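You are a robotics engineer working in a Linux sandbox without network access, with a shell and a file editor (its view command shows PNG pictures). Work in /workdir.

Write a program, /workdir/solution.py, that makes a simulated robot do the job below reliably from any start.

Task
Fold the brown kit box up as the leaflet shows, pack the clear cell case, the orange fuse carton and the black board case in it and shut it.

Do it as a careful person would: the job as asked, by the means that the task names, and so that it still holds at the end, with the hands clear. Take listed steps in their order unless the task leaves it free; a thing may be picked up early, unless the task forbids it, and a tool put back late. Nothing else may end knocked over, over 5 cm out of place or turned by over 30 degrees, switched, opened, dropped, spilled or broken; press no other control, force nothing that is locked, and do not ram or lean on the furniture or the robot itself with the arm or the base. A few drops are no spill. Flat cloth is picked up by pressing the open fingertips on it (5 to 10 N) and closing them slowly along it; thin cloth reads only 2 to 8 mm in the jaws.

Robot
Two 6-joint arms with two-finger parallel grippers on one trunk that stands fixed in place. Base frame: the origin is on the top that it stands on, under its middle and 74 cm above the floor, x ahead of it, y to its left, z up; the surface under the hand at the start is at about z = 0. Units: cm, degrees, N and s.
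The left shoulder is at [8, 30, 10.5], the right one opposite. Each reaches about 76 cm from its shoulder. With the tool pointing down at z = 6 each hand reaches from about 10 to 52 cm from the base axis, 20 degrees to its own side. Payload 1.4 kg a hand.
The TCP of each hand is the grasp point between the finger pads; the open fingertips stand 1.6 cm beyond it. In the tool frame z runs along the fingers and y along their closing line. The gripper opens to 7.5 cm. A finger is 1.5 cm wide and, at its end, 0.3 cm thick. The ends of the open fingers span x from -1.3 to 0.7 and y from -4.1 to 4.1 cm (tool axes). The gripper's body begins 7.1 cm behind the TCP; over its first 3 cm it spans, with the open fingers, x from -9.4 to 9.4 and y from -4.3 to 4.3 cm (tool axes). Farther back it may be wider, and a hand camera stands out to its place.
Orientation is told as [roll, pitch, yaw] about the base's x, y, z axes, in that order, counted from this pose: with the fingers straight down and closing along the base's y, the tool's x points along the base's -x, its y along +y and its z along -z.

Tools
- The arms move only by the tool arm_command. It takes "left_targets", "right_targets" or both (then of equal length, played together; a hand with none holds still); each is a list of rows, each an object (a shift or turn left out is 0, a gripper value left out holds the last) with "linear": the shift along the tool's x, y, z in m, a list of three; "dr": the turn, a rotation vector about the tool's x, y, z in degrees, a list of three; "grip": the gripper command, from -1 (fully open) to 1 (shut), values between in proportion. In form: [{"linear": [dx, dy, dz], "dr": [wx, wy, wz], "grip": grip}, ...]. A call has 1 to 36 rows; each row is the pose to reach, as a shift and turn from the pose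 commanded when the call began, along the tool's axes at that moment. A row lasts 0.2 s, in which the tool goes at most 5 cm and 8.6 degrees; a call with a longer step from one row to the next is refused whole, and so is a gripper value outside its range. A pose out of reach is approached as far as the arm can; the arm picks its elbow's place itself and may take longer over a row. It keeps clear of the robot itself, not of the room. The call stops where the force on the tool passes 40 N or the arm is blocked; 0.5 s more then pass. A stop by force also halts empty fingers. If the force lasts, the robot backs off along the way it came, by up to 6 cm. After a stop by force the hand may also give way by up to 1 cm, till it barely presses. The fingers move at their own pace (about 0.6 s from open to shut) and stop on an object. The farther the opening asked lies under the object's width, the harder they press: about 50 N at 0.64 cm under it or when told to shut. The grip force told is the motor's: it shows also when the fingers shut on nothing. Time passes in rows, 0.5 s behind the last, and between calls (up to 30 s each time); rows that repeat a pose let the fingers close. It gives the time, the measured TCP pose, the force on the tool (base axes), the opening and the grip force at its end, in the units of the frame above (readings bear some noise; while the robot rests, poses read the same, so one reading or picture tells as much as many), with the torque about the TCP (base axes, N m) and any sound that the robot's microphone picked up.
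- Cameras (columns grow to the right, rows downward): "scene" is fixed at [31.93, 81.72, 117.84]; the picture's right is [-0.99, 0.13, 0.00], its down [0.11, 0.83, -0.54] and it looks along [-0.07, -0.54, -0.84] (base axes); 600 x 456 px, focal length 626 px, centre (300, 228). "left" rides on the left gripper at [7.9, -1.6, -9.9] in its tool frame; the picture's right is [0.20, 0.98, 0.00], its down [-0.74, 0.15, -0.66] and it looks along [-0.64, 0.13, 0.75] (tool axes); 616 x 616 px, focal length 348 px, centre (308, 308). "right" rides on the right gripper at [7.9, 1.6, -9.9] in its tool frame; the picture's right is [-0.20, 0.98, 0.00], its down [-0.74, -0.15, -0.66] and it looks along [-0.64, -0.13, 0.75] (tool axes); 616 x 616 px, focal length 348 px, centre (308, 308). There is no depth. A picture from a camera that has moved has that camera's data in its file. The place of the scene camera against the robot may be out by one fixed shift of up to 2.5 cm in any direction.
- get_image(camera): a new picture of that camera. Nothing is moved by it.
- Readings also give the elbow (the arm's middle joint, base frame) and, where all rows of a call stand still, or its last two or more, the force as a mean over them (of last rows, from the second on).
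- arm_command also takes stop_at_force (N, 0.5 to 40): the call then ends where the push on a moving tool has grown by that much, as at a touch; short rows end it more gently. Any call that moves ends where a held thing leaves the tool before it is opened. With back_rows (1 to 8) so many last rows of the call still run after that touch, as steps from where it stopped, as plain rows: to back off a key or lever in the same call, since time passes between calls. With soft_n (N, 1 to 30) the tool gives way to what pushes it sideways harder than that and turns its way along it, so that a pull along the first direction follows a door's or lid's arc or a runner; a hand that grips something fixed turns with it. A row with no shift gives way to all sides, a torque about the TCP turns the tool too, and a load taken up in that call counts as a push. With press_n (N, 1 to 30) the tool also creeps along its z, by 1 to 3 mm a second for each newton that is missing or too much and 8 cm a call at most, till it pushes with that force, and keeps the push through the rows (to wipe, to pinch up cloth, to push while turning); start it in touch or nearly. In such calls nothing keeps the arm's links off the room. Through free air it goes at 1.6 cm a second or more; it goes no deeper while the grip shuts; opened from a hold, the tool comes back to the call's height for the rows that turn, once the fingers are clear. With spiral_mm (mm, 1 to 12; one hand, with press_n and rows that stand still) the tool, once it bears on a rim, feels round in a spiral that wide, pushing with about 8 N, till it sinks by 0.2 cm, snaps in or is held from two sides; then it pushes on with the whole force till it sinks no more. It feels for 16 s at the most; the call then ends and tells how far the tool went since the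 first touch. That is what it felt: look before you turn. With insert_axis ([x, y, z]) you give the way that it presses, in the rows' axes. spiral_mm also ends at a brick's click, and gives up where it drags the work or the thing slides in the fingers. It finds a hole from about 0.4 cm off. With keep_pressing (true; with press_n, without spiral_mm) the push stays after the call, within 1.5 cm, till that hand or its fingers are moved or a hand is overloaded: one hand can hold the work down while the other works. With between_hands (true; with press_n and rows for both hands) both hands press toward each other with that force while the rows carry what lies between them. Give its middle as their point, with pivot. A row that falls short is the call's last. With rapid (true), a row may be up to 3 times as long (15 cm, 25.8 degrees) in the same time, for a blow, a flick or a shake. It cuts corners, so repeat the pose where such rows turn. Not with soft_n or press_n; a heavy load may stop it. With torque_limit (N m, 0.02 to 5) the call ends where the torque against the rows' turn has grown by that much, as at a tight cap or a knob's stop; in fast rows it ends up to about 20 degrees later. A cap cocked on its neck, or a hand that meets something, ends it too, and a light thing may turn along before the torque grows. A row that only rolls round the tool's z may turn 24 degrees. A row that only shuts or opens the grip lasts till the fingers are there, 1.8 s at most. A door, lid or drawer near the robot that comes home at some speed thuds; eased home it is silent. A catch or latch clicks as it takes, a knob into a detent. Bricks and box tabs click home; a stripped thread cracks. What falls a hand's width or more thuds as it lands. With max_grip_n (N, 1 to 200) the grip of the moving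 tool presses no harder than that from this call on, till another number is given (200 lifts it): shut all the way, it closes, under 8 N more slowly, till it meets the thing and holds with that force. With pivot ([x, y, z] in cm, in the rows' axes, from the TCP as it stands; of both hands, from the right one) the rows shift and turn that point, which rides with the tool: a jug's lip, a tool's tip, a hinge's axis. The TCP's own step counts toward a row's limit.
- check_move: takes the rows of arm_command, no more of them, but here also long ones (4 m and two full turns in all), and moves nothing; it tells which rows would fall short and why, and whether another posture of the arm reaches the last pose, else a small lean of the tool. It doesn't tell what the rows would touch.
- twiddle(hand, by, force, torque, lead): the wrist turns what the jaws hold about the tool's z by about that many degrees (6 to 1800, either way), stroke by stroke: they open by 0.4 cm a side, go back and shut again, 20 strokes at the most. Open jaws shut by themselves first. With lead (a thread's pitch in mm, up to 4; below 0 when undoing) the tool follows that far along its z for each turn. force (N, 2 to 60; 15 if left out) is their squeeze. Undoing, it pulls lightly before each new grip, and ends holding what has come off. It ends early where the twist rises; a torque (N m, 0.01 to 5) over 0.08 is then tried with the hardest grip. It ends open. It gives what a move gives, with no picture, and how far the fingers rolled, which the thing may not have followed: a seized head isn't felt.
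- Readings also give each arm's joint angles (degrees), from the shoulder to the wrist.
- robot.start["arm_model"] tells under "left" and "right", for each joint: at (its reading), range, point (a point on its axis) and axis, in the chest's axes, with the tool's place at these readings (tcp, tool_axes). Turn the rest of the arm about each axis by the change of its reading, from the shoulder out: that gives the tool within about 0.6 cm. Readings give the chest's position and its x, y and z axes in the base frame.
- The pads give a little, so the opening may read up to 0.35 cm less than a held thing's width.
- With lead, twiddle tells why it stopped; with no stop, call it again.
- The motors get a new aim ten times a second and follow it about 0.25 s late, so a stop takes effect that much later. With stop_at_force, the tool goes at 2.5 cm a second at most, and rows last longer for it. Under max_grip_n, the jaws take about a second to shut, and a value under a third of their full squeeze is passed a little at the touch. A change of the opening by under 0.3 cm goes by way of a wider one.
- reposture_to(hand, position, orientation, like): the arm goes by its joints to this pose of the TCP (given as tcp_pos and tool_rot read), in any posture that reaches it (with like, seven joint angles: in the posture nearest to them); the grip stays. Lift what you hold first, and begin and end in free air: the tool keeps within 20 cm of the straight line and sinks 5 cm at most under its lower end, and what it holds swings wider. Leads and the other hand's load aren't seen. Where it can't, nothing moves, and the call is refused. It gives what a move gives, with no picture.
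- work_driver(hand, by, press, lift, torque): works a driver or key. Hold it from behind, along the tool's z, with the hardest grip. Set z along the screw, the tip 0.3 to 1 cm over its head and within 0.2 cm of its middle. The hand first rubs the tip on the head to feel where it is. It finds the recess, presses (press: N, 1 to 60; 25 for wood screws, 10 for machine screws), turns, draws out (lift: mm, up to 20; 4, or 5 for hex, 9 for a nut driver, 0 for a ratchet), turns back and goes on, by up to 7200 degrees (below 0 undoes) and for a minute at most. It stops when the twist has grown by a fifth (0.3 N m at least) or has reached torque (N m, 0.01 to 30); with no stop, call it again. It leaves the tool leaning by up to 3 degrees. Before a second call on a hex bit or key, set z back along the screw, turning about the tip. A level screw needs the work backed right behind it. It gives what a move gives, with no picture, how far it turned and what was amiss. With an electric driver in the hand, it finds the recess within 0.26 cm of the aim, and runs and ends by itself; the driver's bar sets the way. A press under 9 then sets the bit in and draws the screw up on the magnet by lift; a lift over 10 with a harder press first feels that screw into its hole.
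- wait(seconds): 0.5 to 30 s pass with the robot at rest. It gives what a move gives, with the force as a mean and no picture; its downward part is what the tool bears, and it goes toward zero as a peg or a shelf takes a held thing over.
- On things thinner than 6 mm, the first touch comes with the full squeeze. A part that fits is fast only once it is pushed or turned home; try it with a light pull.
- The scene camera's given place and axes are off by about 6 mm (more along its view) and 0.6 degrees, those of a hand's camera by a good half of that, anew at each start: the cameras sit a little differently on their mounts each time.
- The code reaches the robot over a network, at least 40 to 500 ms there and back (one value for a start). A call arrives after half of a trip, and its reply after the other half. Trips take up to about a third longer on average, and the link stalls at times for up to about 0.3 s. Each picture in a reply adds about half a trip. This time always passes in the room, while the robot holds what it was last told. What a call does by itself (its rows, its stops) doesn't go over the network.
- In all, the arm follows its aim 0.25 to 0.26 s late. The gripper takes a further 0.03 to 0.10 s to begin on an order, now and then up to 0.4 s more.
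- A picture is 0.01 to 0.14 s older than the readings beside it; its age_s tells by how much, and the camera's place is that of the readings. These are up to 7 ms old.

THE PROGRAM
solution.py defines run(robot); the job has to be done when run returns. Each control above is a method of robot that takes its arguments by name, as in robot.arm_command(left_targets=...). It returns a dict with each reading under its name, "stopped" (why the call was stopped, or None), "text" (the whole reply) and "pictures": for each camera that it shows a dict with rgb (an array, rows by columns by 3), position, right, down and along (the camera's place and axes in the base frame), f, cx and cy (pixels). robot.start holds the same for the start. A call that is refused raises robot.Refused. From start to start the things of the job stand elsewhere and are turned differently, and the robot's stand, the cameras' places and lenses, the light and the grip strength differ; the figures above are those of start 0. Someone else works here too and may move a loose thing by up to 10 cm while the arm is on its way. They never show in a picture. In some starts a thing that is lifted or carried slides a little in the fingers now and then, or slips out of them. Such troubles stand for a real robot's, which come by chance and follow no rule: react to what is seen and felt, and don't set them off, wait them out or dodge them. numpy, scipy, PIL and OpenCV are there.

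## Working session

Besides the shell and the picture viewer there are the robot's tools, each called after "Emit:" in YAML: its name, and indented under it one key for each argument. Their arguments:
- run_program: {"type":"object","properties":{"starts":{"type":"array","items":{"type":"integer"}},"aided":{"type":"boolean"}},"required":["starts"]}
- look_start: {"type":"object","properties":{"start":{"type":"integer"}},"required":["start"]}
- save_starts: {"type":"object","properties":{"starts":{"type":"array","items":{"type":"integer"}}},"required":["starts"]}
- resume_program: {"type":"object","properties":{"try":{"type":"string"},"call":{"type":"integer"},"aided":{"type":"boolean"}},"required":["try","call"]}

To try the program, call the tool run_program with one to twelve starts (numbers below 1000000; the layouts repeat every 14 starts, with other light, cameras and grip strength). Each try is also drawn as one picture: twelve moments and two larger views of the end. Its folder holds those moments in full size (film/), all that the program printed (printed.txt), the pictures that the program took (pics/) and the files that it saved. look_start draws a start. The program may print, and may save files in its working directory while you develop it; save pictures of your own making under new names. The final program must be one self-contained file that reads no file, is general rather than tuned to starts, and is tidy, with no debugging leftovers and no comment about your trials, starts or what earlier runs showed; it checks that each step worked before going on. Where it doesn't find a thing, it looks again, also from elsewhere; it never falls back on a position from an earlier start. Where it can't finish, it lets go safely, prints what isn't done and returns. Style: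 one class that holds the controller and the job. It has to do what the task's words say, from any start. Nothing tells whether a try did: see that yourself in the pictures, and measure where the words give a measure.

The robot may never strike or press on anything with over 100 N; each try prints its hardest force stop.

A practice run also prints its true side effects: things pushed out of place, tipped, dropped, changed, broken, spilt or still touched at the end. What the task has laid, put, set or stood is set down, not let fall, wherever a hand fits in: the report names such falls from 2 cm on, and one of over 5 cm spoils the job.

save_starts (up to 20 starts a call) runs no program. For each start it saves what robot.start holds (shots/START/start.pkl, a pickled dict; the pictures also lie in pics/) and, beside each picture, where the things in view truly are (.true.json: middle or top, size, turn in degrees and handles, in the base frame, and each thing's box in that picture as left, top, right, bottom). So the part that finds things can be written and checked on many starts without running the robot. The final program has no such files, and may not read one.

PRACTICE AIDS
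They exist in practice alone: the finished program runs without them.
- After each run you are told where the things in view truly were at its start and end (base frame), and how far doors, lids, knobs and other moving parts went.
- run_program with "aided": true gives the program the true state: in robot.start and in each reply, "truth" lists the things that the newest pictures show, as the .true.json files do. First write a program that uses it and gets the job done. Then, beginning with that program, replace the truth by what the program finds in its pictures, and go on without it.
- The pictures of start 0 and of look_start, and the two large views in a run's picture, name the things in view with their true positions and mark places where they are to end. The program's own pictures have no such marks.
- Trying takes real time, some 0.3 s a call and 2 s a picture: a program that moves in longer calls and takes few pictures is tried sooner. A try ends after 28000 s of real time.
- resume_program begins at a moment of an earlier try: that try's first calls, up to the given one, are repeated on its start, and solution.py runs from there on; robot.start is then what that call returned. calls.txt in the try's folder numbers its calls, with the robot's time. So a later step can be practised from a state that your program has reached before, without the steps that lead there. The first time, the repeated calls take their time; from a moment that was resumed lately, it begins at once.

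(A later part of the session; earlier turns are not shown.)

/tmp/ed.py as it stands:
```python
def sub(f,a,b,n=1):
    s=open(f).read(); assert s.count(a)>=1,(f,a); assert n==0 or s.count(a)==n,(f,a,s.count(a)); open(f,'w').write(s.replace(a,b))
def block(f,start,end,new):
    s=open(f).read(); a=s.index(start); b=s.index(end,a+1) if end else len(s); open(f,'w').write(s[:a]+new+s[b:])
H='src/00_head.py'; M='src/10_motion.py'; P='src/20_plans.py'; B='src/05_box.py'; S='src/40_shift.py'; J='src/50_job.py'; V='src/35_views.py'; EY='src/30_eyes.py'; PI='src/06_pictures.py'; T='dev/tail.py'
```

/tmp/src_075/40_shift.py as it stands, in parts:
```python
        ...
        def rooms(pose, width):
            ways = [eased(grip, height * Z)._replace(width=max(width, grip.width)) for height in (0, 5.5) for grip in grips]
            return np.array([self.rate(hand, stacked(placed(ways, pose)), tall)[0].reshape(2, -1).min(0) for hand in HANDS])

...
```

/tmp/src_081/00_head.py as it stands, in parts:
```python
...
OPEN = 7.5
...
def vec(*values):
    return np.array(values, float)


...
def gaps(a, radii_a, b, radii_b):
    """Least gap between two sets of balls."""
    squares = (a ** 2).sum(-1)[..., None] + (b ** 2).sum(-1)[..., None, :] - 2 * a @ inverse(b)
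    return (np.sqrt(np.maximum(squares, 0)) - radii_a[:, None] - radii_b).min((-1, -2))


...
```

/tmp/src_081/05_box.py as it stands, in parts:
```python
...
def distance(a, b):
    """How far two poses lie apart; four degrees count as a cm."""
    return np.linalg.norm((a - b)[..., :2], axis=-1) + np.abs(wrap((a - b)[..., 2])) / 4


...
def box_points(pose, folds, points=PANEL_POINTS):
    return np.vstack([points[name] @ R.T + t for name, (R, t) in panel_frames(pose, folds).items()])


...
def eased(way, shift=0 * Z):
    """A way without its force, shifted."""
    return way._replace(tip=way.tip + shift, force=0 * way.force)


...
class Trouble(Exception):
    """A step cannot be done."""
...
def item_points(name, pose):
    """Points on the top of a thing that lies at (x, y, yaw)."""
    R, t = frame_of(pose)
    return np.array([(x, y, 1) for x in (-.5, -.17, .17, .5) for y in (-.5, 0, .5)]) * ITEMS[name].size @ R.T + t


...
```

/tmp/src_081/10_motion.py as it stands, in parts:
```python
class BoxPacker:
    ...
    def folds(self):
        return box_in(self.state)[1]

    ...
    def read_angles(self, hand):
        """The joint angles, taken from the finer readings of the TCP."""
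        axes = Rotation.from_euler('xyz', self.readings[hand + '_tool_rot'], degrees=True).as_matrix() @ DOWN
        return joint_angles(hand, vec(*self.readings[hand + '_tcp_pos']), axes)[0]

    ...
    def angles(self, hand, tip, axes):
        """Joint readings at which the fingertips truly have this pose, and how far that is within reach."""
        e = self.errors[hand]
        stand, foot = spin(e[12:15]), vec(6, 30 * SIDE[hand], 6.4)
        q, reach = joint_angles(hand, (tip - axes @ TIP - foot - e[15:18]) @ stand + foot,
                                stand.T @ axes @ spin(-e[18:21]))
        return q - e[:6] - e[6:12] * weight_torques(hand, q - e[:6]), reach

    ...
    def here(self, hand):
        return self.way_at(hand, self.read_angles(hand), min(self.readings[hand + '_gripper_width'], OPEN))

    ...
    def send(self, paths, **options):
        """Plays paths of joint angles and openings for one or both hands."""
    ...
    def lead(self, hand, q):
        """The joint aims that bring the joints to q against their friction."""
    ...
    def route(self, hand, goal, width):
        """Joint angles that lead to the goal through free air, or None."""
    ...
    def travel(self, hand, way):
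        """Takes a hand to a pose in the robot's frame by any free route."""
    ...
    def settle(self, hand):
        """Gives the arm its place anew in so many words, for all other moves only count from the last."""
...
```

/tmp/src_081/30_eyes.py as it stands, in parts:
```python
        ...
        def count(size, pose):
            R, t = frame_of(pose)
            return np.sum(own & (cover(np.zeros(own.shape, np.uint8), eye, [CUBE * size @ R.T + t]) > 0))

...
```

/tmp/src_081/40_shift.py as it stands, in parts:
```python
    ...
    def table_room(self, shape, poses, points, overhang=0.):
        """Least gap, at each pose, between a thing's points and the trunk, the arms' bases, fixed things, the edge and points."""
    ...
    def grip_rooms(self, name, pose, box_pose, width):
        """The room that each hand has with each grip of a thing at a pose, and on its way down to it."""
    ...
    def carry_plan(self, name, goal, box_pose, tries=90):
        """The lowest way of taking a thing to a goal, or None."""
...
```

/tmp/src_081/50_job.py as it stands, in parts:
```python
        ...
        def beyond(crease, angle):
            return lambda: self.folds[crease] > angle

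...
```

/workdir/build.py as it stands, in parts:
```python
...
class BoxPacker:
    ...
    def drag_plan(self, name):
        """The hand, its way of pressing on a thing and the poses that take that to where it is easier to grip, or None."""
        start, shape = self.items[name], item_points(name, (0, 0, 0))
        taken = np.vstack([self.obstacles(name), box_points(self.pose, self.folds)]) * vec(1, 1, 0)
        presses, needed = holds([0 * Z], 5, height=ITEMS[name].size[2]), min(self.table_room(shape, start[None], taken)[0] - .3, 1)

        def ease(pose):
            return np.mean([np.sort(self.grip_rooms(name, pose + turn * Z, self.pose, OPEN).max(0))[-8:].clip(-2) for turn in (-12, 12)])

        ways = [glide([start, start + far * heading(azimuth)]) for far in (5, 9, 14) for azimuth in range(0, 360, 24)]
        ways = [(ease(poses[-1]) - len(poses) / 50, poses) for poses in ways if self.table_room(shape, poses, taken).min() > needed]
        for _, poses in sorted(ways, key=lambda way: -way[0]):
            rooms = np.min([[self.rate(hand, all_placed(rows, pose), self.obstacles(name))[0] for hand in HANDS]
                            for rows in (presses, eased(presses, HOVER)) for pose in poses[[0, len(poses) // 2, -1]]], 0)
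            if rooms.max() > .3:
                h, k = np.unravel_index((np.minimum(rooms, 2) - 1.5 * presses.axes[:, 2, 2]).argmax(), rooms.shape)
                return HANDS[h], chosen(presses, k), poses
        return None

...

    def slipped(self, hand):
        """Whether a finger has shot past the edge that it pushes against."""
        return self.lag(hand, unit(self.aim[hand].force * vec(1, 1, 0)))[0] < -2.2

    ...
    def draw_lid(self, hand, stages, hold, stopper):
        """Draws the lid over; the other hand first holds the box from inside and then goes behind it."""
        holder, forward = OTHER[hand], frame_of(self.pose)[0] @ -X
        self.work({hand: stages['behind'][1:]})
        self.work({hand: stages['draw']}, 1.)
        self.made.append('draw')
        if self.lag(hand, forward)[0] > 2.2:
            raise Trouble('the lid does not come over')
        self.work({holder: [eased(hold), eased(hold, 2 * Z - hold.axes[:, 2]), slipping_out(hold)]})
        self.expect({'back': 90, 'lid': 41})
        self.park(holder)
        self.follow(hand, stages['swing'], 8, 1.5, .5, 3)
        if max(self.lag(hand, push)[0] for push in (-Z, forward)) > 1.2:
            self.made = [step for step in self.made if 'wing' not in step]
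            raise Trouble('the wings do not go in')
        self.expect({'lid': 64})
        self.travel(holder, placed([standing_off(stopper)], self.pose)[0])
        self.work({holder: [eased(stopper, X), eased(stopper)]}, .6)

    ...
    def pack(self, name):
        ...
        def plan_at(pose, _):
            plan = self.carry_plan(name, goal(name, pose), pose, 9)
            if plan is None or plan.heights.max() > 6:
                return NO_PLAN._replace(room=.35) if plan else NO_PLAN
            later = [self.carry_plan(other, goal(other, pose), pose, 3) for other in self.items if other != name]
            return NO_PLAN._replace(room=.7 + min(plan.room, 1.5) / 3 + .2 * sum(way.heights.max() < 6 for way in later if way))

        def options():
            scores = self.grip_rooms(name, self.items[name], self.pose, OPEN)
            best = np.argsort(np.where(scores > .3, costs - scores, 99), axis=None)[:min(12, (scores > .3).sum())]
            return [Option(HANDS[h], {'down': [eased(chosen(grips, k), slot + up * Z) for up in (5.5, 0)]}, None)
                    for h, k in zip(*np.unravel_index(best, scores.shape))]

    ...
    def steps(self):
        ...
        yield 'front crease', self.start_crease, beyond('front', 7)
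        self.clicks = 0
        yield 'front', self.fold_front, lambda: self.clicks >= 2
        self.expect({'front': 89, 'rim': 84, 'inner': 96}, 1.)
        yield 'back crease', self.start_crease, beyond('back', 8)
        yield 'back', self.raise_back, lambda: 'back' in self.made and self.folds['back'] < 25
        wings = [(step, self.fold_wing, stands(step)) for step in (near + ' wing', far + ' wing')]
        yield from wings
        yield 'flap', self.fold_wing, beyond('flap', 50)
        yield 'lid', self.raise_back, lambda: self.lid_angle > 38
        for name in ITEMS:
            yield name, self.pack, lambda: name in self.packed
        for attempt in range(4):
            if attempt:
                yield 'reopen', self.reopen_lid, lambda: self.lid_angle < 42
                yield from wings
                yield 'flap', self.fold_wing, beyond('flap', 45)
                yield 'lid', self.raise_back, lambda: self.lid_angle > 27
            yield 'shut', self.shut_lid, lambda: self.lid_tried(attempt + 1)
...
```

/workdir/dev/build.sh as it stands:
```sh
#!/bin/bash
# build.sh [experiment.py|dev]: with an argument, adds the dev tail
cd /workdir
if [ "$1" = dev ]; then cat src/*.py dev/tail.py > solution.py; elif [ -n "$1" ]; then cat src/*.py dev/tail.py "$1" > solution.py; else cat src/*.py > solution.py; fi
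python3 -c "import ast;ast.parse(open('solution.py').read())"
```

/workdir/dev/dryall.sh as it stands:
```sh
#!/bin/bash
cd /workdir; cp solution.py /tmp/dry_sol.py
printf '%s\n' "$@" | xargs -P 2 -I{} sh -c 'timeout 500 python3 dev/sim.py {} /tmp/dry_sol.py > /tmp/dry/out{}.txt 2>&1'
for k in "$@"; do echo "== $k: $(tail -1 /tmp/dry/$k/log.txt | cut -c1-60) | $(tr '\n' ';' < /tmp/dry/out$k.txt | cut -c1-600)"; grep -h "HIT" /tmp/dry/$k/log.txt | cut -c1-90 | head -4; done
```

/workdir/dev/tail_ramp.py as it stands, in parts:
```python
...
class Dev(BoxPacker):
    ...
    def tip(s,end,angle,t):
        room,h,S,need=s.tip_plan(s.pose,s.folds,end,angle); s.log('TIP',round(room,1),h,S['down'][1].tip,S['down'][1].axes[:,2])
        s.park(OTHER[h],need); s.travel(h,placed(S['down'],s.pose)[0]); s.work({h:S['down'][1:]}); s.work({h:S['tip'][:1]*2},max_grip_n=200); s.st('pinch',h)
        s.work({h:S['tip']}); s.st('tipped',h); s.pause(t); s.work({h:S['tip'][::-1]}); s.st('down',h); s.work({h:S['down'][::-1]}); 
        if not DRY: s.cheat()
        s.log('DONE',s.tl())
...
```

```bash
cd /workdir; cat src/10_motion.py; grep -n "def watch_items" -A28 src/35_views.py; grep -n "def station" -A62 src/20_plans.py
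```

```text
class BoxPacker:
    """Moves the two arms, looks through the cameras and does the job."""

    def __init__(self, robot):
        self.robot, self.readings, self.clicks = robot, robot.start, 0
        self.random = np.random.default_rng(0)
        self.state, self.doubt = USUAL.copy(), np.diag(UNSURE ** 2)
        self.errors = {camera: self.state[SLOTS[camera]] for camera in (*HANDS, 'scene')}
        self.sent = {hand: self.read_angles(hand) for hand in HANDS}       # the joint aims that the robot has
        self.wanted = dict(self.sent)                                      # the joint angles that they are to bring
        self.aim = {hand: self.here(hand) for hand in HANDS}               # the same as ways
        self.trailing = {hand: np.zeros(6) for hand in HANDS}
        self.unsettled = set(HANDS)
        self.tints, self.last_views, self.views = {}, {}, []
        self.table = np.full(GROUND.shape[:2], 9.)                         # cm inside the table's edge
        self.blocks, self.items, self.made, self.packed = [], {}, [], []
        self.begun = None                                                  # the step that has touched the card, till it is done
        self.mirror = 1                                                    # -1 where the table is free on the right

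    @property
    def pose(self):
        return box_in(self.state)[0]

    @pose.setter
    def pose(self, pose):
        self.state[SLOTS['pose']] = pose

    @property
    def folds(self):
        return box_in(self.state)[1]

    @property
    def lid_angle(self):
        return self.folds['back'] + self.folds['lid']

    @property
    def raised(self):
        """How far the lid's end stands off the table, as an angle about the back wall's foot."""
        return self.folds['back'] + .75 * self.folds['lid']

    def expect(self, folds, spread_=6.):
        """Takes some creases to stand at about these angles."""
        slots = fold_slots(folds)
        self.state[slots] = list(folds.values())
        self.doubt[slots] = self.doubt[:, slots] = 0
        self.doubt = loosened(self.doubt, slots, spread_)

    def loosen(self, spread_):
        """Takes the box to have been moved a little."""
        raised = fold_slots(name for name, angle in self.folds.items() if abs(angle) > 5)
        self.doubt = loosened(loosened(self.doubt, SLOTS['pose'], spread_), raised, 1.5)

    # ------------------------------------------------------------ where the hands are
    def read_angles(self, hand):
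        """The joint angles, taken from the finer readings of the TCP."""
        axes = Rotation.from_euler('xyz', self.readings[hand + '_tool_rot'], degrees=True).as_matrix() @ DOWN
        return joint_angles(hand, vec(*self.readings[hand + '_tcp_pos']), axes)[0]

    def tool(self, hand, q, errors=None):
        """True place of the TCP and true tool axes at joint readings q."""
        e = self.errors[hand] if errors is None else errors
        p, R = links(hand, q + e[:6] + e[6:12] * weight_torques(hand, q))
        stand, foot = spin(e[12:15]), vec(6, 30 * SIDE[hand], 6.4)
        return (p[..., 5, :] - foot) @ stand.T + foot + e[15:18], stand @ R[..., 5, :, :] @ spin(e[18:21])

    def angles(self, hand, tip, axes):
        """Joint readings at which the fingertips truly have this pose, and how far that is within reach."""
        e = self.errors[hand]
        stand, foot = spin(e[12:15]), vec(6, 30 * SIDE[hand], 6.4)
        q, reach = joint_angles(hand, (tip - axes @ TIP - foot - e[15:18]) @ stand + foot,
                                stand.T @ axes @ spin(-e[18:21]))
        return q - e[:6] - e[6:12] * weight_torques(hand, q - e[:6]), reach

    def way_at(self, hand, q, width):
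        tcp, axes = self.tool(hand, q)
        return Way(tcp + axes @ TIP, axes, width)

    def here(self, hand):
        return self.way_at(hand, self.read_angles(hand), min(self.readings[hand + '_gripper_width'], OPEN))

    def strain(self, hand, q, rows):
        """Degrees by which the soft joints must be led past q to exert the rows' forces."""
        p, R = links(hand, q)
        contact = TIP + (rows.finger * rows.width / 2)[..., None] * Y
        point = p[..., 5, :] + apply(R[..., 5, :, :], contact)
        return np.degrees(joint_torques(hand, p, R, point, rows.force) / STIFFNESS)

    # ------------------------------------------------------------ room to move
    def room(self, hand, q, width, points=None):
        """Least gap of an arm to the table, the trunk, its own base, the fixed things and some points."""
        middle, radius = balls(hand, q, width), BALLS[:, 4]
        body, own = self.body_room(hand, middle), slice(WRIST, -4)
        gap = np.minimum(body, (middle[..., own, 2] - radius[own]).min(-1))
        for normals, offsets in self.blocks:
            gap = np.minimum(gap, ((middle[..., 4:, :] @ normals.T - offsets).max(-1) - radius[4:]).min(-1))
        if points is not None and len(points):
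            gap = np.minimum(gap, gaps(middle[..., WRIST:, :], radius[WRIST:], points, np.zeros(len(points))))
        return gap

    @staticmethod
    def body_room(hand, middle):
        radius, height = BALLS[:, 4], middle[..., 2]
        trunk = np.hypot(middle[..., 0] - .3 + .33 * np.clip(height - 10, 0, 50), middle[..., 1]) - radius
        base = np.minimum(gaps(middle[..., WRIST + 1:, :], radius[WRIST + 1:], middle[..., :5, :], radius[:5]),
                          gaps(middle[..., WRIST + 1:, :], radius[WRIST + 1:], FEET, np.full(len(FEET), 4.3)))
        shoulder = np.linalg.norm(middle - vec(6, -30 * SIDE[hand], 9.5), axis=-1) - BULK - 6.5
        return np.minimum(np.minimum(trunk - np.interp(height, (4.5, 12.5), (6, 2.5)), shoulder).min(-1), base - .5)

    def rate(self, hand, rows, points=None):
        """How much room (cm) the rows leave, and the arm's balls at them, both as it stands and as it is led."""
        q, reach = self.angles(hand, rows.tip, rows.axes)
        led = q + self.strain(hand, q, rows)
        true = q + self.errors[hand][:6]
        margin = np.minimum(within_limits(led), within_limits(q)) / 3
        stiff = (np.minimum(q[..., 2], led[..., 2]) - 25) / 3
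        led_balls = balls(hand, led, rows.width)
        ahead = np.linalg.norm(links(hand, led)[0][..., 5, :] - links(hand, q)[0][..., 5, :], axis=-1)
        room = np.min([margin, stiff, reach * 5, 14 - ahead, self.room(hand, true, rows.width, points),
                       self.body_room(hand, led_balls)], 0)
        return room, np.stack([balls(hand, true, rows.width), led_balls])

    def arms_apart(self, hand, q, width):
        other = OTHER[hand]
        others = balls(other, np.array([self.wanted[other], self.sent[other]]), self.aim[other].width).reshape(-1, 3)
        return gaps(balls(hand, q, width), BULK, others, np.tile(BULK, 2)) - .5

    def free_room(self, hand, q, width, points):
        """The room that an arm has in free air, also from the other arm."""
        true = q + self.errors[hand][:6]
        return np.min([self.room(hand, true, width, points), balls(hand, true, width)[:, -2:, 2].min(1) - 2,
                       self.arms_apart(hand, q, width)], 0)

    def obstacles(self, but=None, box_pose=None):
        """Points on the standing parts of the box and on the things to pack."""
        points = [item_points(name, pose) for name, pose in self.items.items() if name != but]
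        if but != 'box':
            points.append(box_points(self.pose if box_pose is None else box_pose, self.folds))
        points = np.vstack([np.zeros((0, 3))] + points)
        return points[points[:, 2] > .8]

    # ------------------------------------------------------------ moving
    def call(self, control, **arguments):
        try:
            self.readings = control(**arguments)
        except self.robot.Refused as refusal:
            raise Trouble(f'a move was refused ({refusal})') from refusal
        self.clicks += self.readings['text'].count('click')

    def pause(self, seconds):
        self.call(self.robot.wait, seconds=seconds)

    def rows_for(self, hand, path):
        """A path of joint angles and openings, with as many points between as the robot's rows need."""
        path = np.vstack([np.r_[self.sent[hand], path[0, 6]], path])
        path[1:, :6] = np.clip(path[1:, :6], LIMITS[0] + .7, LIMITS[1] - .7)
        p, R = links(hand, path[:, :6])
        steps = np.linalg.norm(np.diff(p[:, 5], axis=0), axis=1) / 4.2
        turns = np.linalg.norm(spin_of(inverse(R[:-1, 5]) @ R[1:, 5]), axis=1) / 7.5
        counts = np.ceil(np.maximum(np.maximum(steps, turns), .1)).astype(int)
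        at = np.concatenate([k + np.arange(1, n + 1) / n for k, n in enumerate(counts)])
        return np.array([np.interp(at, np.arange(len(path)), column) for column in path.T]).T

    def targets_for(self, hand, rows):
        p0, R0 = (field[5] for field in links(hand, self.sent[hand]))
        p, R = (field[:, 5] for field in links(hand, rows[:, :6]))
        return [{'linear': shift.tolist(), 'dr': turn.tolist(), 'grip': float(np.clip(1 - 2 * width / OPEN, -1, 1))}
                for shift, turn, width in zip((p - p0) @ R0 / 100, spin_of(R0.T @ R), rows[:, 6])]

    def send(self, paths, **options):
        """Plays paths of joint angles and openings for one or both hands."""
        while paths:
            paths = {hand: self.rows_for(hand, path) for hand, path in paths.items()}
            count = min(max(map(len, paths.values())), 22)
            rows = {hand: path[np.minimum(np.arange(count), len(path) - 1)] for hand, path in paths.items()}
            self.call(self.robot.arm_command, **{hand + '_targets': self.targets_for(hand, rows[hand]) for hand in rows}, **options)
            stop, short = self.readings['stopped'], re.findall(SHORT_ROW, self.readings['text'])
            if stop:
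                holding = {hand: np.r_[self.sent[hand], self.aim[hand].width][None] for hand in HANDS}
                self.sent = {hand: self.read_angles(hand) for hand in HANDS}
                self.unsettled.update(HANDS)
                if 'left the tool' not in stop:
                    self.give_up(HANDS, stop)
                done = int(re.search(r'row (\d+)', stop)[1]) - 1
                paths = {**holding, **{hand: path[min(done, len(path) - 1):] for hand, path in paths.items()}}
            elif short:
                self.fall_short(rows, short)
            else:
                self.sent.update({hand: rows[hand][-1, :6] for hand in rows})
                paths = {hand: path[count:] for hand, path in paths.items() if count < len(path)}

    def fall_short(self, rows, reports):
        """Works out where the aims have got to in a call that ended at a pose out of reach."""
        last, missing = int(reports[0][1]), {hand: float(cm) for hand, _, cm in reports}
        for hand in rows:
            before, after = np.vstack([self.sent[hand], rows[hand][:, :6]])[last - 1:last + 1]
            length = np.linalg.norm(links(hand, after)[0][5] - links(hand, before)[0][5])
            self.sent[hand] = after + (before - after) * min(missing.get(hand, 0.) / (length + 1e-6), 1)
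        self.unsettled.update(rows)
        self.give_up(rows, 'a pose was out of reach')

    def give_up(self, hands, reason):
        for hand in hands:
            self.wanted[hand], self.aim[hand] = self.read_angles(hand), self.here(hand)
        raise Trouble(reason)

    def lead(self, hand, q):
        """The joint aims that bring the joints to q against their friction."""
        aims = []
        for row in q:
            self.trailing[hand] = np.clip(self.trailing[hand] + (row - self.wanted[hand]) / .15, -1, 1)
            self.wanted[hand] = row
            aims.append(row + self.trailing[hand] * FRICTION)
        return np.array(aims)

    def move(self, ways, step=2., **options):
        """Takes the fingertips of one or both hands along ways in the robot's frame."""
        paths = {}
        for hand, list_ in ways.items():
            rows = between(self.aim[hand], list_, step)
            self.aim[hand], rows = rows[-1], stacked(rows)
            q = self.angles(hand, rows.tip, rows.axes)[0]
            paths[hand] = np.c_[self.lead(hand, q) + self.strain(hand, q, rows), rows.width]
        self.send(paths, **options)

    def work(self, ways, step=2., **options):
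        """The same for ways in the box frame."""
        self.move({hand: placed(list_, self.pose) for hand, list_ in ways.items()}, step, **options)

    def lag(self, hand, push):
        """How many cm the fingertips trail their aim along a push, and how many cm they give to each newton of it."""
        aim, q = self.aim[hand]._replace(force=push), self.wanted[hand]
        give = links(hand, q + self.strain(hand, q, stacked([aim]))[0])[0][5] - links(hand, q)[0][5]
        return (aim.tip - self.here(hand).tip) @ push, give @ push * 1.1

    def follow(self, hand, ways, most, step=1., slack=SLACK, patience=1):
        """Pushes something along ways in the box frame, with as much more or less force as keeps the fingers on them."""
        extra = 0.
        for way in between(self.aim[hand], placed(ways, self.pose), step, newtons=30):
            newtons = np.linalg.norm(way.force)
            push = way.force / max(newtons, 1e-6)
            for _ in range(patience):
                extra = np.clip(extra, -newtons, most - newtons)
                self.move({hand: [way._replace(force=push * (newtons + extra))]}, .5)
                if not newtons:
                    break
                behind, give = self.lag(hand, push)
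                extra += .8 * (behind + slack) / give
                if behind + slack < .35:
                    break

    def rise(self, hand, height):
        """Eases off and takes the fingertips straight up, as far as the other arm allows."""
        ways = [eased(self.aim[hand], up * Z) for up in np.linspace(0, max(height - self.aim[hand].tip[2], 0), 4)]
        gap = self.arms_apart(hand, self.angles(hand, *stacked(ways)[:2])[0], ways[0].width)
        self.move({hand: ways[:np.argmin(np.r_[gap > min(gap[0] - .2, -.3), False])]})

    def route(self, hand, goal, width):
        """Joint angles that lead to the goal through free air, or None."""
        points, start = self.obstacles(), self.wanted[hand]

        def line(a, b):
            return np.linspace(a, b, int(np.abs((b - a) * SWING).max() / 2.5) + 2)[1:]

        def free_part(q):
            near = np.min([ends[k] - .3 + np.abs((q - end) * SWING).max(1) / 15 for k, end in enumerate((start, goal))], 0)
            return np.argmin(np.r_[self.free_room(hand, q, width, points) > np.minimum(1.5, near), False])

        def grow(tree, toward):
            nearest = min(tree, key=lambda branch: np.abs((branch[-1] - toward) * SWING).sum())
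            q = line(nearest[-1], toward)
            count = free_part(q)
            count = count if count == len(q) else count - 2
            if count > 0:
                tree.append(nearest + [q[count - 1]])
            return count == len(q)

        if within_limits(goal) < 0:
            return None
        ends, trees = self.free_room(hand, np.array([start, goal]), width, points), ([[start]], [[goal]])
        met = grow(trees[0], goal)
        for attempt in range(1500):
            if met:
                break
            first, second = trees[attempt % 2], trees[1 - attempt % 2]
            toward = first[self.random.integers(len(first))][-1] + self.random.normal(size=6) * 12 / SWING - vec(0, 8, 0, 0, 0, 0)
            grow(first, np.clip(toward, LIMITS[0] + vec(5, 35, 25, 5, 20, 3), LIMITS[1] - vec(5, 5, 15, 3, 20, 3)))
            met = grow(second, first[-1][-1])
        if not met:
            return None
        corners, path = trees[0][-1] + trees[1][-1][::-1], [start]
        while len(corners) > 1:
            reach = next((k for k in range(len(corners) - 1, 1, -1)
                          if free_part(line(corners[0], corners[k])) == len(line(corners[0], corners[k]))), 1)
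            path.extend(line(corners[0], corners[reach]))
            corners = corners[reach:]
        return np.array(path[1:])

    def travel(self, hand, way):
        """Takes a hand to a pose in the robot's frame by any free route."""
        goal = self.angles(hand, way.tip, way.axes)[0]
        q = self.route(hand, goal, max(way.width, self.aim[hand].width))
        if q is None:
            raise Trouble(f'the {hand} arm has no free way')
        self.aim[hand], q = eased(way), q[::-2][::-1]
        self.send({hand: np.c_[self.lead(hand, q), np.full(len(q), way.width)]})

    def settle(self, hand):
        """Gives the arm its place anew in so many words, for all other moves only count from the last."""
        q = self.wanted[hand] + np.where(self.wanted[hand] > LIMITS.mean(0), -2, 2)
        p, R = links(hand, q)
        angles = Rotation.from_matrix(R[5] @ DOWN).as_euler('xyz', degrees=True)
        self.call(self.robot.reposture_to, hand=hand, position=p[5].tolist(), orientation=angles.tolist(),
                  like=np.insert(q, 2, 0).tolist())
        self.sent[hand] = self.wanted[hand] = q
        self.aim[hand] = self.way_at(hand, q, self.aim[hand].width)
        self.unsettled.discard(hand)

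    def park(self, hand, needed=None):
        """Folds an arm up over its base, turned away from the places that are needed."""
        def room(q):
            return min(gaps(balls(hand, q, OPEN)[2:], BULK[2:], needed, np.full(len(needed), 5.)), self.room(hand, q, OPEN), 3)

        q = PARKED if needed is None else max((PARKED + vec(turn, 0, 0, 0, 0, 0) for turn in (0, -30, 30, -60, -90)), key=room)
        if np.abs(self.wanted[hand] - q).max() > 5:
            self.travel(hand, self.way_at(hand, q, self.aim[hand].width))
        if hand in self.unsettled:
            self.settle(hand)

    def make_way(self, hand, rows):
        """Parks the other arm where it leaves a hand room for some ways (stacked)."""
        self.park(OTHER[hand], self.rate(hand, rows)[1][0, :, 5:].reshape(-1, 3))

    def park_both(self):
        with suppress(Trouble):
            self.park(HANDS[0])
        for hand in HANDS[::-1]:
            self.park(hand)

    def let_go(self):
        """Has both hands ease off, open where they hold something, and lift clear."""
        for hand in HANDS:
            now, width = eased(self.aim[hand]), self.readings[hand + '_gripper_width']
            if self.readings[hand + '_gripper_force'] > 3 and width > .1:
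                now = now._replace(width=min(width + 1.2, OPEN))
            with suppress(Trouble):
                self.move({hand: [now] * 2}, 1.)
        for hand in sorted(HANDS, key=lambda hand: -self.aim[hand].tip[2]):
            with suppress(Trouble):
                self.rise(hand, max(7, min(self.aim[hand].tip[2] + 3, 13)))

126:    def watch_items(self):
127-        """Looks whether the things to pack still lie where they did, and clears away those that have come into the box's way."""
128-        view = self.snap('scene') if self.items else None
129-        for name, before in list(self.items.items()):
130-            share, pose = self.see_item(name, view)
131-            if share > .5 and np.linalg.norm((pose - before)[:2]) > 3:
132-                self.items[name] = pose
133-                if self.in_the_way(name) and not self.lies_in_box(name):
134-                    self.put_away(name)
135-
136-    def find_item(self, name):
137-        """Searches for a thing with the scene camera, and then with the hands wherever that could not see the table."""
138-        self.park_both()
139-        view, places = self.snap('scene'), GROUND[::2, ::2].reshape(-1, 3)
140-        places = places[(self.ground_room(places) > 2) & (np.hypot(places[:, 0] - 6, np.abs(places[:, 1]) - 30) < 56)]
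141-        for _ in range(14):
142-            share, pose = self.see_item(name, view)
143-            if share > .3:
144-                self.items[name] = pose
145-                return
146-            bare = ndimage.binary_opening(~np.isin(self.on_ground(view, slabs(self.pose, self.folds)), (TABLE, )), iterations=2)
147-            places = places[self.cell(bare, places)]
148-            if not len(places):
149-                break
150-            target = places[self.random.integers(len(places))]
151-            hand = self.nearer_hand(target)
152-            self.park(OTHER[hand])
153-            views = self.lookouts(hand, target, 2)
154-            if views:
71:    def stations(self, step):
72-        """Poses to which the box might be brought for a step, the present one first, and how unwelcome each is."""
73-        now = self.pose
74-        if self.is_flat():
75-            usual = BENCH[None] * vec(1, self.mirror, 0) + now[2] * Z
76-            poses = list(product(np.arange(13., 40, 1.5), np.arange(-36., 37, 1.5), [now[2]]))
77-        else:
78-            usual = np.vstack([STATIONS[step], STATIONS[mirrored(step)] * vec(1, -1, -1)])
79-            near = np.array(list(product(range(-2, 3), repeat=3))) * GRID
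80-            poses = np.vstack([*(usual[:, None] + near), list(product(range(14, 39, 2), range(-36, 37, 3), range(-180, 180, 15)))])
81-        poses = np.vstack([now, poses])
82-        grid, toil, _ = self.box_routes()
83-        costs = toil[node_at(grid, poses)] / 200
84-        costs += distance(poses[:, None], usual).min(1) / (30 if self.is_flat() else 15)
85-        costs += np.clip(-poses[:, 1] * self.mirror / 30, 0, .4)
86-        costs[0] -= .35
87-        return poses, costs
88-
89:    def station(self, step, options, plan_at, least=0.):
90-        """The worth of the best pose of the box for one of a step's options, and that pose (or None)."""
91-        poses, costs = self.stations(step)
92-        card, things = box_points((0, 0, 0), self.folds)[::2], self.obstacles('box') * vec(1, 1, 0)
93-        best = (-9., None)
94-        for part in np.split(np.argsort(costs), (70, 300, 1000, 3000)):
95-            if not len(part) or best[0] > 1.2 - costs[part[0]]:
96-                break
97-            part = part[(self.table_room(card, poses[part], things, OVERHANG) > 1.2) | (part == 0)]
98-            rooms = np.array([self.reach_room(option, poses[part]) for option in options])
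99-            hopes = np.minimum(rooms.max(0), 1.5) - costs[part]
100-            for _ in range(12):
101-                if not len(part) or hopes.max() < best[0] + .1:
102-                    break
103-                k = hopes.argmax()
104-                room = plan_at(poses[part[k]], [options[i] for i in np.flatnonzero(rooms[:, k] > 0)]).room
105-                if room > least and min(room, 1.5) - costs[part[k]] > best[0]:
106-                    best = min(room, 1.5) - costs[part[k]], poses[part[k]]
107-                apart = distance(poses[part], poses[part[k]]) / 5
108-                hopes -= np.where(apart == 0, 9, np.clip(1.5 - room, .1, 1) * np.maximum(1.5 - apart, 0))
109-        return best
110-
111-    def bring(self, step, options, plan_at):
112-        """Brings the box to where there is room for a step, and gives the plan for it there."""
113-        self.watch_items()
114-        for attempt, least in enumerate((0, -.15, -.3, -.5)):
115-            pose = self.station(step, options, plan_at, least)[1]
116-            if pose is not None:
117-                self.shift_box(pose, 2.2 - .4 * attempt)
118-                plan = plan_at(self.pose, options)
119-                if plan.room > least - .1:
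120-                    return plan
121-        raise Trouble('the arms have no room')
122-
123-    def options(self, step):
124-        """The ways in which a step may be done, each with the ways of holding the box meanwhile."""
125-        def hold(ways, *changes, stages=None, tilt=0., margin=.8, leave=hovering):
126-            R, t = tipped(1, tilt)
127-            card, edges = (np.vstack([box_points((0, 0, 0), {**self.folds, **change}, points) for change in changes or [{step: 0}]])
128-                           @ R.T + t for points in (PANEL_POINTS, PANEL_EDGES))
129-            clear = np.min([finger_room(eased(ways, up * Z), edges[edges[:, 2] > 1.5]) for up in (0, 2)], 0) > margin
130-            return Hold(chosen(ways, clear), chosen(leave(ways), clear), card[card[:, 2] > 1.5], margin, stages)
131-
132-        side, found = SIDE.get(step.split()[0]), []
133-        rising = [{'back': angle, 'lid': 0} for angle in (50, 90)]
134-        on_things = {-np.sign(slot): holds([(-2.5, 1.2 * slot)], 12, height=size[2] + CARD) for size, slot, *_ in ITEMS.values() if slot}
135-        if step.endswith('side'):
136-            push = -side * Y
137-            for spot in (-3, 0, 3):
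138-                hinge = PANELS[step].hinge + spot * X
139-                held = hold(holds([hinge + span * push for span in (10.5, 13.5, 16.5)], 27, -5 * push))
140-                found += [({**prise_ways(hinge, push, 3.88, 16, f), **crease_ways(hinge, push, 3.88, 152, f)}, [held]) for f in (1, -1)]
141-        elif step.endswith('ear'):
142-            end = -1 if 'front' in step else 1
143-            held = hold(holds([(-end * 2, -side * 4), (-end * 2, side * 3), (-9, 0), (13, 4), (13, -4), (19, 0)], 12))
144-            found = [(ear_ways(side, end, lean, toward, heel), [held])
145-                     for lean, toward in ((12, 10), (16, 10), (20, -25), (20, 45), (26, 10), (28, -35), (28, 55))
146-                     for heel in ((65, 85), (35, 85), (0, 85), (-45, 90), (65, 130))]
147-        elif step == 'front':
148-            held = hold(holds([(2, -3), (2, 3), (3.5, 0)], 20, -2 * X))
149-            for f in (1, -1):
150-                stages = {**chain_ways(vec(-6.4, .6 * f, .15), X, 8.15, f, (14, 32, 50, 70, 90)), **roll_ways(.6 * f, f)}
151-                first = 'inside' if self.clicks else 'behind' if self.folds['rim'] > 25 else 'under'
```

```bash
cd /workdir; cat > /tmp/e1.py <<'EOF'
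exec(open('/tmp/ed.py').read())
sub(V,"np.linalg.norm((pose - before)[:2]) > 3:","np.linalg.norm((pose - before)[:2]) > 4.5:")
sub(J,"scores = self.grip_rooms(name, self.items[name], self.pose, OPEN)\n","scores = self.grip_rooms(name, self.items[name], self.pose + 500 * X, OPEN)\n")
sub(J,"""            plan = self.carry_plan(name, goal(name, pose), pose, 9)
""","""            card = box_points(pose, self.folds) * vec(1, 1, 0)
            apart = gaps(item_points(name, self.items[name]) * vec(1, 1, 0), 0., card, np.zeros(len(card)))
            plan = self.carry_plan(name, goal(name, pose), pose, 9) if apart > 2.5 else None
""")
sub(S,"""        ways = [(ease(poses[-1]) - len(poses) / 50, poses) for poses in ways if self.table_room(shape, poses, taken).min() > needed]
""","""        ways = [(ease(poses[-1]) - len(poses) / 50, poses) for poses in ways if is_free(self.table_room(shape, poses, taken))]
""")
sub(S,"""        def ease(pose):
""","""        def is_free(rooms):
            return rooms.min() > needed and rooms[len(rooms) // 2:].min() > max(needed, .5)

        def ease(pose):
""")
sub(J,"""        yield 'flap', self.fold_wing, beyond('flap', 50)
        yield 'lid', self.raise_back, lambda: self.lid_angle > 38
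""","""        for patience in (2, 2, 9):
            yield 'flap', self.fold_wing, lambda: 'flap' in self.made and self.folds['flap'] > 50
            yield 'lid', self.raise_back, lambda: self.lid_angle > 38 or self.made.count('lid') >= patience and self.lid_angle < 25
            if self.lid_angle > 38:
                break
            self.forget('flap', 'lid')
""")
sub(J,"""            self.made = [step for step in self.made if 'wing' not in step]
""","""            self.forget('left wing', 'right wing')
""")
sub(J,"""    def slipped(self, hand):
""","""    def forget(self, *steps):
        \"\"\"Has some steps count as never made.\"\"\"
        self.made = [step for step in self.made if step not in steps]

    def slipped(self, hand):
""")
block(M,"    def travel(self, hand, way):","    def settle(self, hand):",'''    def travel(self, hand, way, tries=3):
        """Takes a hand to a pose in the robot's frame by any free route; where the arm cannot follow that, by another."""
        goal = self.angles(hand, way.tip, way.axes)[0]
        q = self.route(hand, goal, max(way.width, self.aim[hand].width))
        if q is None:
            raise Trouble(f'the {hand} arm has no free way')
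        self.aim[hand], q = eased(way), q[::-2][::-1]
        try:
            self.send({hand: np.c_[self.lead(hand, q), np.full(len(q), way.width)]})
        except Trouble:
            if tries == 1 or self.readings['stopped'] or self.here(hand).tip[2] < 7:
                raise
            self.wanted[hand] = self.read_angles(hand)
            self.settle(hand)
            self.travel(hand, way, tries - 1)

''')
sub(J,"tries=8","tries=10")
EOF
python3 /tmp/e1.py; grep -n "^def gaps" -A10 src/*.py; grep -n "^def joint_angles" -A32 src/*.py; grep -n "out of reach" -B6 -A8 runs/081_start131/log.txt | cut -c1-420 | head -70
```

```text
src/00_head.py:179:def gaps(a, radii_a, b, radii_b):
src/00_head.py-180-    """Least gap between two sets of balls."""
src/00_head.py-181-    squares = (a ** 2).sum(-1)[..., None] + (b ** 2).sum(-1)[..., None, :] - 2 * a @ inverse(b)
src/00_head.py-182-    return (np.sqrt(np.maximum(squares, 0)) - radii_a[:, None] - radii_b).min((-1, -2))
src/00_head.py-183-
src/00_head.py-184-
src/00_head.py-185-def block(middle, yaw, size, slope=0.):
src/00_head.py-186-    """Planes of an upright block standing on the table; its -Y face may lean back by slope."""
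src/00_head.py-187-    R = about(Z, yaw)
src/00_head.py-188-    normals = np.array([R @ X, -R @ X, R @ Y, R @ (-Y * cos(slope) + Z * sin(slope)), Z])
src/00_head.py-189-    foot = vec(middle[0], middle[1], 0)
src/00_head.py:120:def joint_angles(hand, tcp, axes):
src/00_head.py-121-    """Joint angles for a pose of the TCP, and the cm by which it lies inside the arm's reach."""
src/00_head.py-122-    side = SIDE[hand]
src/00_head.py-123-    wrist = tcp - axes @ vec(4.4, 0, 16.6) - vec(6, 30 * side, 10.5)
src/00_head.py-124-    azimuth = np.degrees(np.arctan2(wrist[..., 1], wrist[..., 0]))
src/00_head.py-125-    M = about(Z, -azimuth) @ axes @ DOWN
src/00_head.py-126-    pitch = np.degrees(np.arctan2(M[..., 0, 2], M[..., 2, 2]))
src/00_head.py-127-    sway = -np.degrees(np.arcsin(np.clip(M[..., 1, 2], -1, 1)))
src/00_head.py-128-    roll = np.degrees(np.arctan2(M[..., 1, 0], M[..., 1, 1]))
src/00_head.py-129-    out = np.hypot(wrist[..., 0], wrist[..., 1]) - 2 + 7.4 * sin(pitch)
src/00_head.py-130-    up = wrist[..., 2] + 7.4 * cos(pitch)
src/00_head.py-131-    upper, fore = 26.4, np.hypot(24.5, 6)
src/00_head.py-132-    bend = np.arccos(np.clip((out ** 2 + up ** 2 - upper ** 2 - fore ** 2) / (2 * upper * fore), -1, 1))
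src/00_head.py-133-    shoulder = np.degrees(np.arctan2(out, up) - np.arctan2(fore * np.sin(bend), upper + fore * np.cos(bend)))
src/00_head.py-134-    elbow = np.degrees(bend + np.arctan2(6, 24.5))
src/00_head.py-135-    nod = wrap(pitch + 180 - shoulder - elbow)
src/00_head.py-136-    q = np.stack([-side * azimuth, shoulder, elbow, nod, 90 + side * sway, side * roll], -1)
src/00_head.py-137-    return q, upper + fore - np.hypot(out, up)
src/00_head.py-138-
src/00_head.py-139-
src/00_head.py-140-def within_limits(q):
src/00_head.py-141-    """Degrees between joint angles and the nearest limit."""
src/00_head.py-142-    return np.minimum(q - LIMITS[0], LIMITS[1] - q).min(-1)
src/00_head.py-143-
src/00_head.py-144-
src/00_head.py-145-def joint_lines(hand, p, R):
src/00_head.py-146-    """A point and the direction of each joint's axis."""
src/00_head.py-147-    side = SIDE[hand]
src/00_head.py-148-    axes = [-side * R[..., 0, :, 2], R[..., 1, :, 1], R[..., 2, :, 1], R[..., 3, :, 1], side * R[..., 4, :, 0], side * R[..., 4, :, 2]]
src/00_head.py-149-    return p[..., [0, 1, 2, 3, 4, 4], :], np.stack(axes, -2)
src/00_head.py-150-
src/00_head.py-151-
src/00_head.py-152-def joint_torques(hand, p, R, point, force):
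602-#1116 t1919   see left True 119 6 d [-0.   0.1  0. ] err [ 0.1 -0.3 -0.5] 
603-#1117 t1920   take l [18.3 -4.7 11.1] e[-0.1 -0.2  0.1] F[-0.  1.  2.] w6.8 | 
604-#1118 t1921   behind l [18.2 -4.6  6.1] e[ 0.3 -0.1  0.1] F[ 0. -1.  2.] w6.8 | 
605-#1120 t1927   draw l [-3.  -4.7 10.6] e[ 0.2 -0.2 -0.5] F[2. 0. 2.] w6.8 | back=77 lid=52 LW=107
606-#1121 t1929   draw_lid r [-5.9  7.1  7.2] e[0.1 0.1 0. ] F[ 7.  0. -2.] w0.0 | LW=102
607-#1126 t1936   swing f3 l [-4.7 -4.6  9.1] e[ 0.5 -0.1 -0.4] F[-4.  3.  4.] w6.8 | back=91 lid=61
608:#1128 t1943     ! ["right hand out of reach, approached as far as the arm can: row 4 (row 4: the arm can't take that pose from this posture; short by 3.2 cm and 4.0 degre"] [2.0, -1.6, 2.2] [0.1, -0.4, 2.2]
609:#1128 t1943 LET GO Trouble('a pose was out of reach')
610-#1134 t1950 LET GO Trouble('a move was refused (row 1 steps farther than a row can; nothing moved)')
611-#1140 t1958   search scene True [ 26.3   2.1 177.2] err [-0.1 -0.6 -1.8]
612-#1143 t1963   see left True 271 1 d [-0.8  0.8  1.2] err [-0.8  0.1 -0.6] {'back': 55, 'lid': 22, 'flap': 49}
613-#1144 t1963 SAW back 55/48±0.8 lid 22/28±1.0 flap 49/59±5.7 | back=48 lid=28 box[ 26.4   2.7 179. ]
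614-#1144 t1963 STEP 28 reopen reopen_lid cpu73 pics186
615-#1144 t1963   station reopen 1.38 [24.  3. 55.] cpu0.4
616-#1144 t1963  slide left [0.  9.3 1.7] [ 0.  0. -1.] 26 [24.  3. 55.]
617-#1147 t1969   see left True 88 0 d [ 0.5 -0.4  0.4] err [-0.3 -0.3 -0.3] 
```

```bash
cd /workdir; cat > /tmp/e2.py <<'EOF'
exec(open('/tmp/ed.py').read())
sub(J,"""            card = box_points(pose, self.folds) * vec(1, 1, 0)
            apart = gaps(item_points(name, self.items[name]) * vec(1, 1, 0), 0., card, np.zeros(len(card)))
            plan = self.carry_plan(name, goal(name, pose), pose, 9) if apart > 2.5 else None
""","""            thing, card = (points * vec(1, 1, 0) for points in (item_points(name, self.items[name]), box_points(pose, self.folds)))
            apart = gaps(thing, np.zeros(len(thing)), card, np.zeros(len(card))) - min(distance(pose, self.pose), 2)
            plan = self.carry_plan(name, goal(name, pose), pose, 9) if apart > 1.2 else None
""")
EOF
python3 /tmp/e2.py; bash dev/build.sh dev; timeout 200 bash dev/dryall.sh 3 11 2>&1 | tail -30 | cut -c1-200
```

```text
== 3: #873 t1515 END cpu58 pics152  | The box is folded, packed and shut.;
== 11: #790 t1361 END cpu60 pics140  | The box is folded, packed and shut.;
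```

```bash
cd /workdir; timeout 560 bash dev/dryall.sh 0 1 2 4 5 6 7 8 9 10 12 13 2>&1 | tail -30 | cut -c1-260; cat dev/build.sh
```

```text
== 0: #1115 t1918 END cpu87 pics184  | shut: forced after swing;The box is folded, packed and shut.;
#949 t1621     ! ['HIT left block -0.9'] [0.3, -0.8, 1.0] [-0.7, 0.8, 0.6]
== 1: #804 t1377 END cpu56 pics144  | The box is folded, packed and shut.;
== 2: #885 t1527 END cpu68 pics154  | The box is folded, packed and shut.;
#37 t69     ! ['HIT left body -2.1'] [0.2, -0.3, 0.5] [-0.4, -1.1, -0.4]
#38 t74     ! ['HIT left body -1.7'] [0.2, -0.3, 0.5] [-0.4, -1.1, -0.4]
#531 t948     ! ['HIT right block -1.8'] [0.2, -0.3, 0.5] [-0.4, -1.1, -0.4]
#546 t974     ! ['HIT right block -1.5'] [0.2, -0.3, 0.5] [-0.4, -1.1, -0.4]
== 4: #845 t1452 END cpu60 pics146  | The box is folded, packed and shut.;
== 5: #1077 t1853 END cpu64 pics180  | shut: forced after fold;The box is folded, packed and shut.;
== 6: #927 t1561 END cpu55 pics174  | The box is folded, packed and shut.;
== 7: #809 t1378 END cpu67 pics144  | The box is folded, packed and shut.;
#114 t187     ! ['HIT box -1.3 at [27.  19.9 -8. ]'] [0.0, 0.5, -0.2] [0.5, -0.2, -0.2]
#495 t849     ! ['HIT right block -1.2'] [0.0, 0.5, -0.2] [0.5, -0.2, -0.2]
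#510 t875     ! ['HIT right block -0.9'] [0.0, 0.5, -0.2] [0.5, -0.2, -0.2]
== 8: #797 t1357 END cpu59 pics140  | The box is folded, packed and shut.;
== 9: #796 t1361 END cpu72 pics141  | The box is folded, packed and shut.;
== 10: #796 t1370 END cpu50 pics139  | The box is folded, packed and shut.;
#753 t1282     ! ['HIT right body -3.0'] [-1.0, -0.1, -0.7] [-0.2, -0.2, -0.2]
== 12: #931 t1641 END cpu54 pics162  | The box is folded, packed and shut.;
#330 t589     ! ['HIT right block -1.6'] [-0.4, -0.5, 0.3] [-0.4, 0.5, 0.6]
#342 t620     ! ['HIT right block -0.9'] [-0.4, -0.5, 0.3] [-0.4, 0.5, 0.6]
#360 t654     ! ['HIT right block -2.0'] [-0.4, -0.5, 0.3] [-0.4, 0.5, 0.6]
#372 t685     ! ['HIT right block -1.3'] [-0.4, -0.5, 0.3] [-0.4, 0.5, 0.6]
== 13: #892 t1515 END cpu65 pics154  | The box is folded, packed and shut.;
#512 t885     ! ['HIT right block -2.4'] [0.1, 0.1, 0.3] [0.3, 0.6, -0.6]
#527 t911     ! ['HIT right block -1.9'] [0.1, 0.1, 0.3] [0.3, 0.6, -0.6]
#562 t963     ! ['HIT left block -0.9'] [0.1, 0.1, 0.3] [0.3, 0.6, -0.6]
#673 t1158     ! ['HIT right body -2.4'] [0.1, 0.1, 0.3] [0.3, 0.6, -0.6]
#!/bin/bash
# build.sh [experiment.py|dev]: with an argument, adds the dev tail
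cd /workdir
if [ "$1" = dev ]; then cat src/*.py dev/tail.py > solution.py; elif [ -n "$1" ]; then cat src/*.py dev/tail.py "$1" > solution.py; else cat src/*.py > solution.py; fi
python3 -c "import ast;ast.parse(open('solution.py').read())"
```

```bash
cd /workdir; bash dev/build.sh; cp solution.py /tmp/solution_082.py; rm -rf /tmp/src_082; cp -r src /tmp/src_082; grep -n -i "truth\|open(\|pickle\|start [0-9]\|trial\|debug\|imwrite\|print(" solution.py; python3 -m pyflakes solution.py 2>&1 | head; head -30 solution.py; wc solution.py
```

```text
2604:                print(f'{step}: {trouble}')
2659:            print('The box is folded, packed and shut.')
2661:            print(f'Not done: the step "{step}" and those after it, because {trouble}.')
python3.13: No module named pyflakes
"""Folds the kit box, packs the three things and shuts the lid.

Lengths are in cm, angles in degrees, forces in N. The box frame has its origin in the middle of the
box's floor, X toward the lid and Y to the left of that.
"""
import re
from collections import namedtuple
from contextlib import suppress
from itertools import product

import cv2
import numpy as np
from scipy import ndimage, sparse
from scipy.spatial.transform import Rotation

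X, Y, Z = np.eye(3)
HANDS = ('left', 'right')
SIDE = {'left': 1, 'right': -1}
OTHER = {'left': 'right', 'right': 'left'}

# ---------------------------------------------------------------- the arms
JOINTS = [0, 1, 3, 4, 5, 6]
LIMITS = np.array([[-148, -88, 2, -88, 2, -118], [173, 118, 175, 88, 178, 118]], float)
STIFFNESS = np.array([80, 80, 80, 10, 10, 10.])          # N m per radian
FRICTION = np.array([.25, .65, .4, .55, .5, .45])         # degrees that a moving joint trails its aim
SWING = np.array([1, 1, 1, .6, .6, .4])                   # how much a degree of each joint moves the hand
DOWN = np.diag([-1., 1, -1])
TIP = np.array([0, 0, 1.6])
OPEN = 7.5
SLACK = .3                                                # play between the motors' readings and loaded fingertips
  2668  17963 142971 solution.py
```

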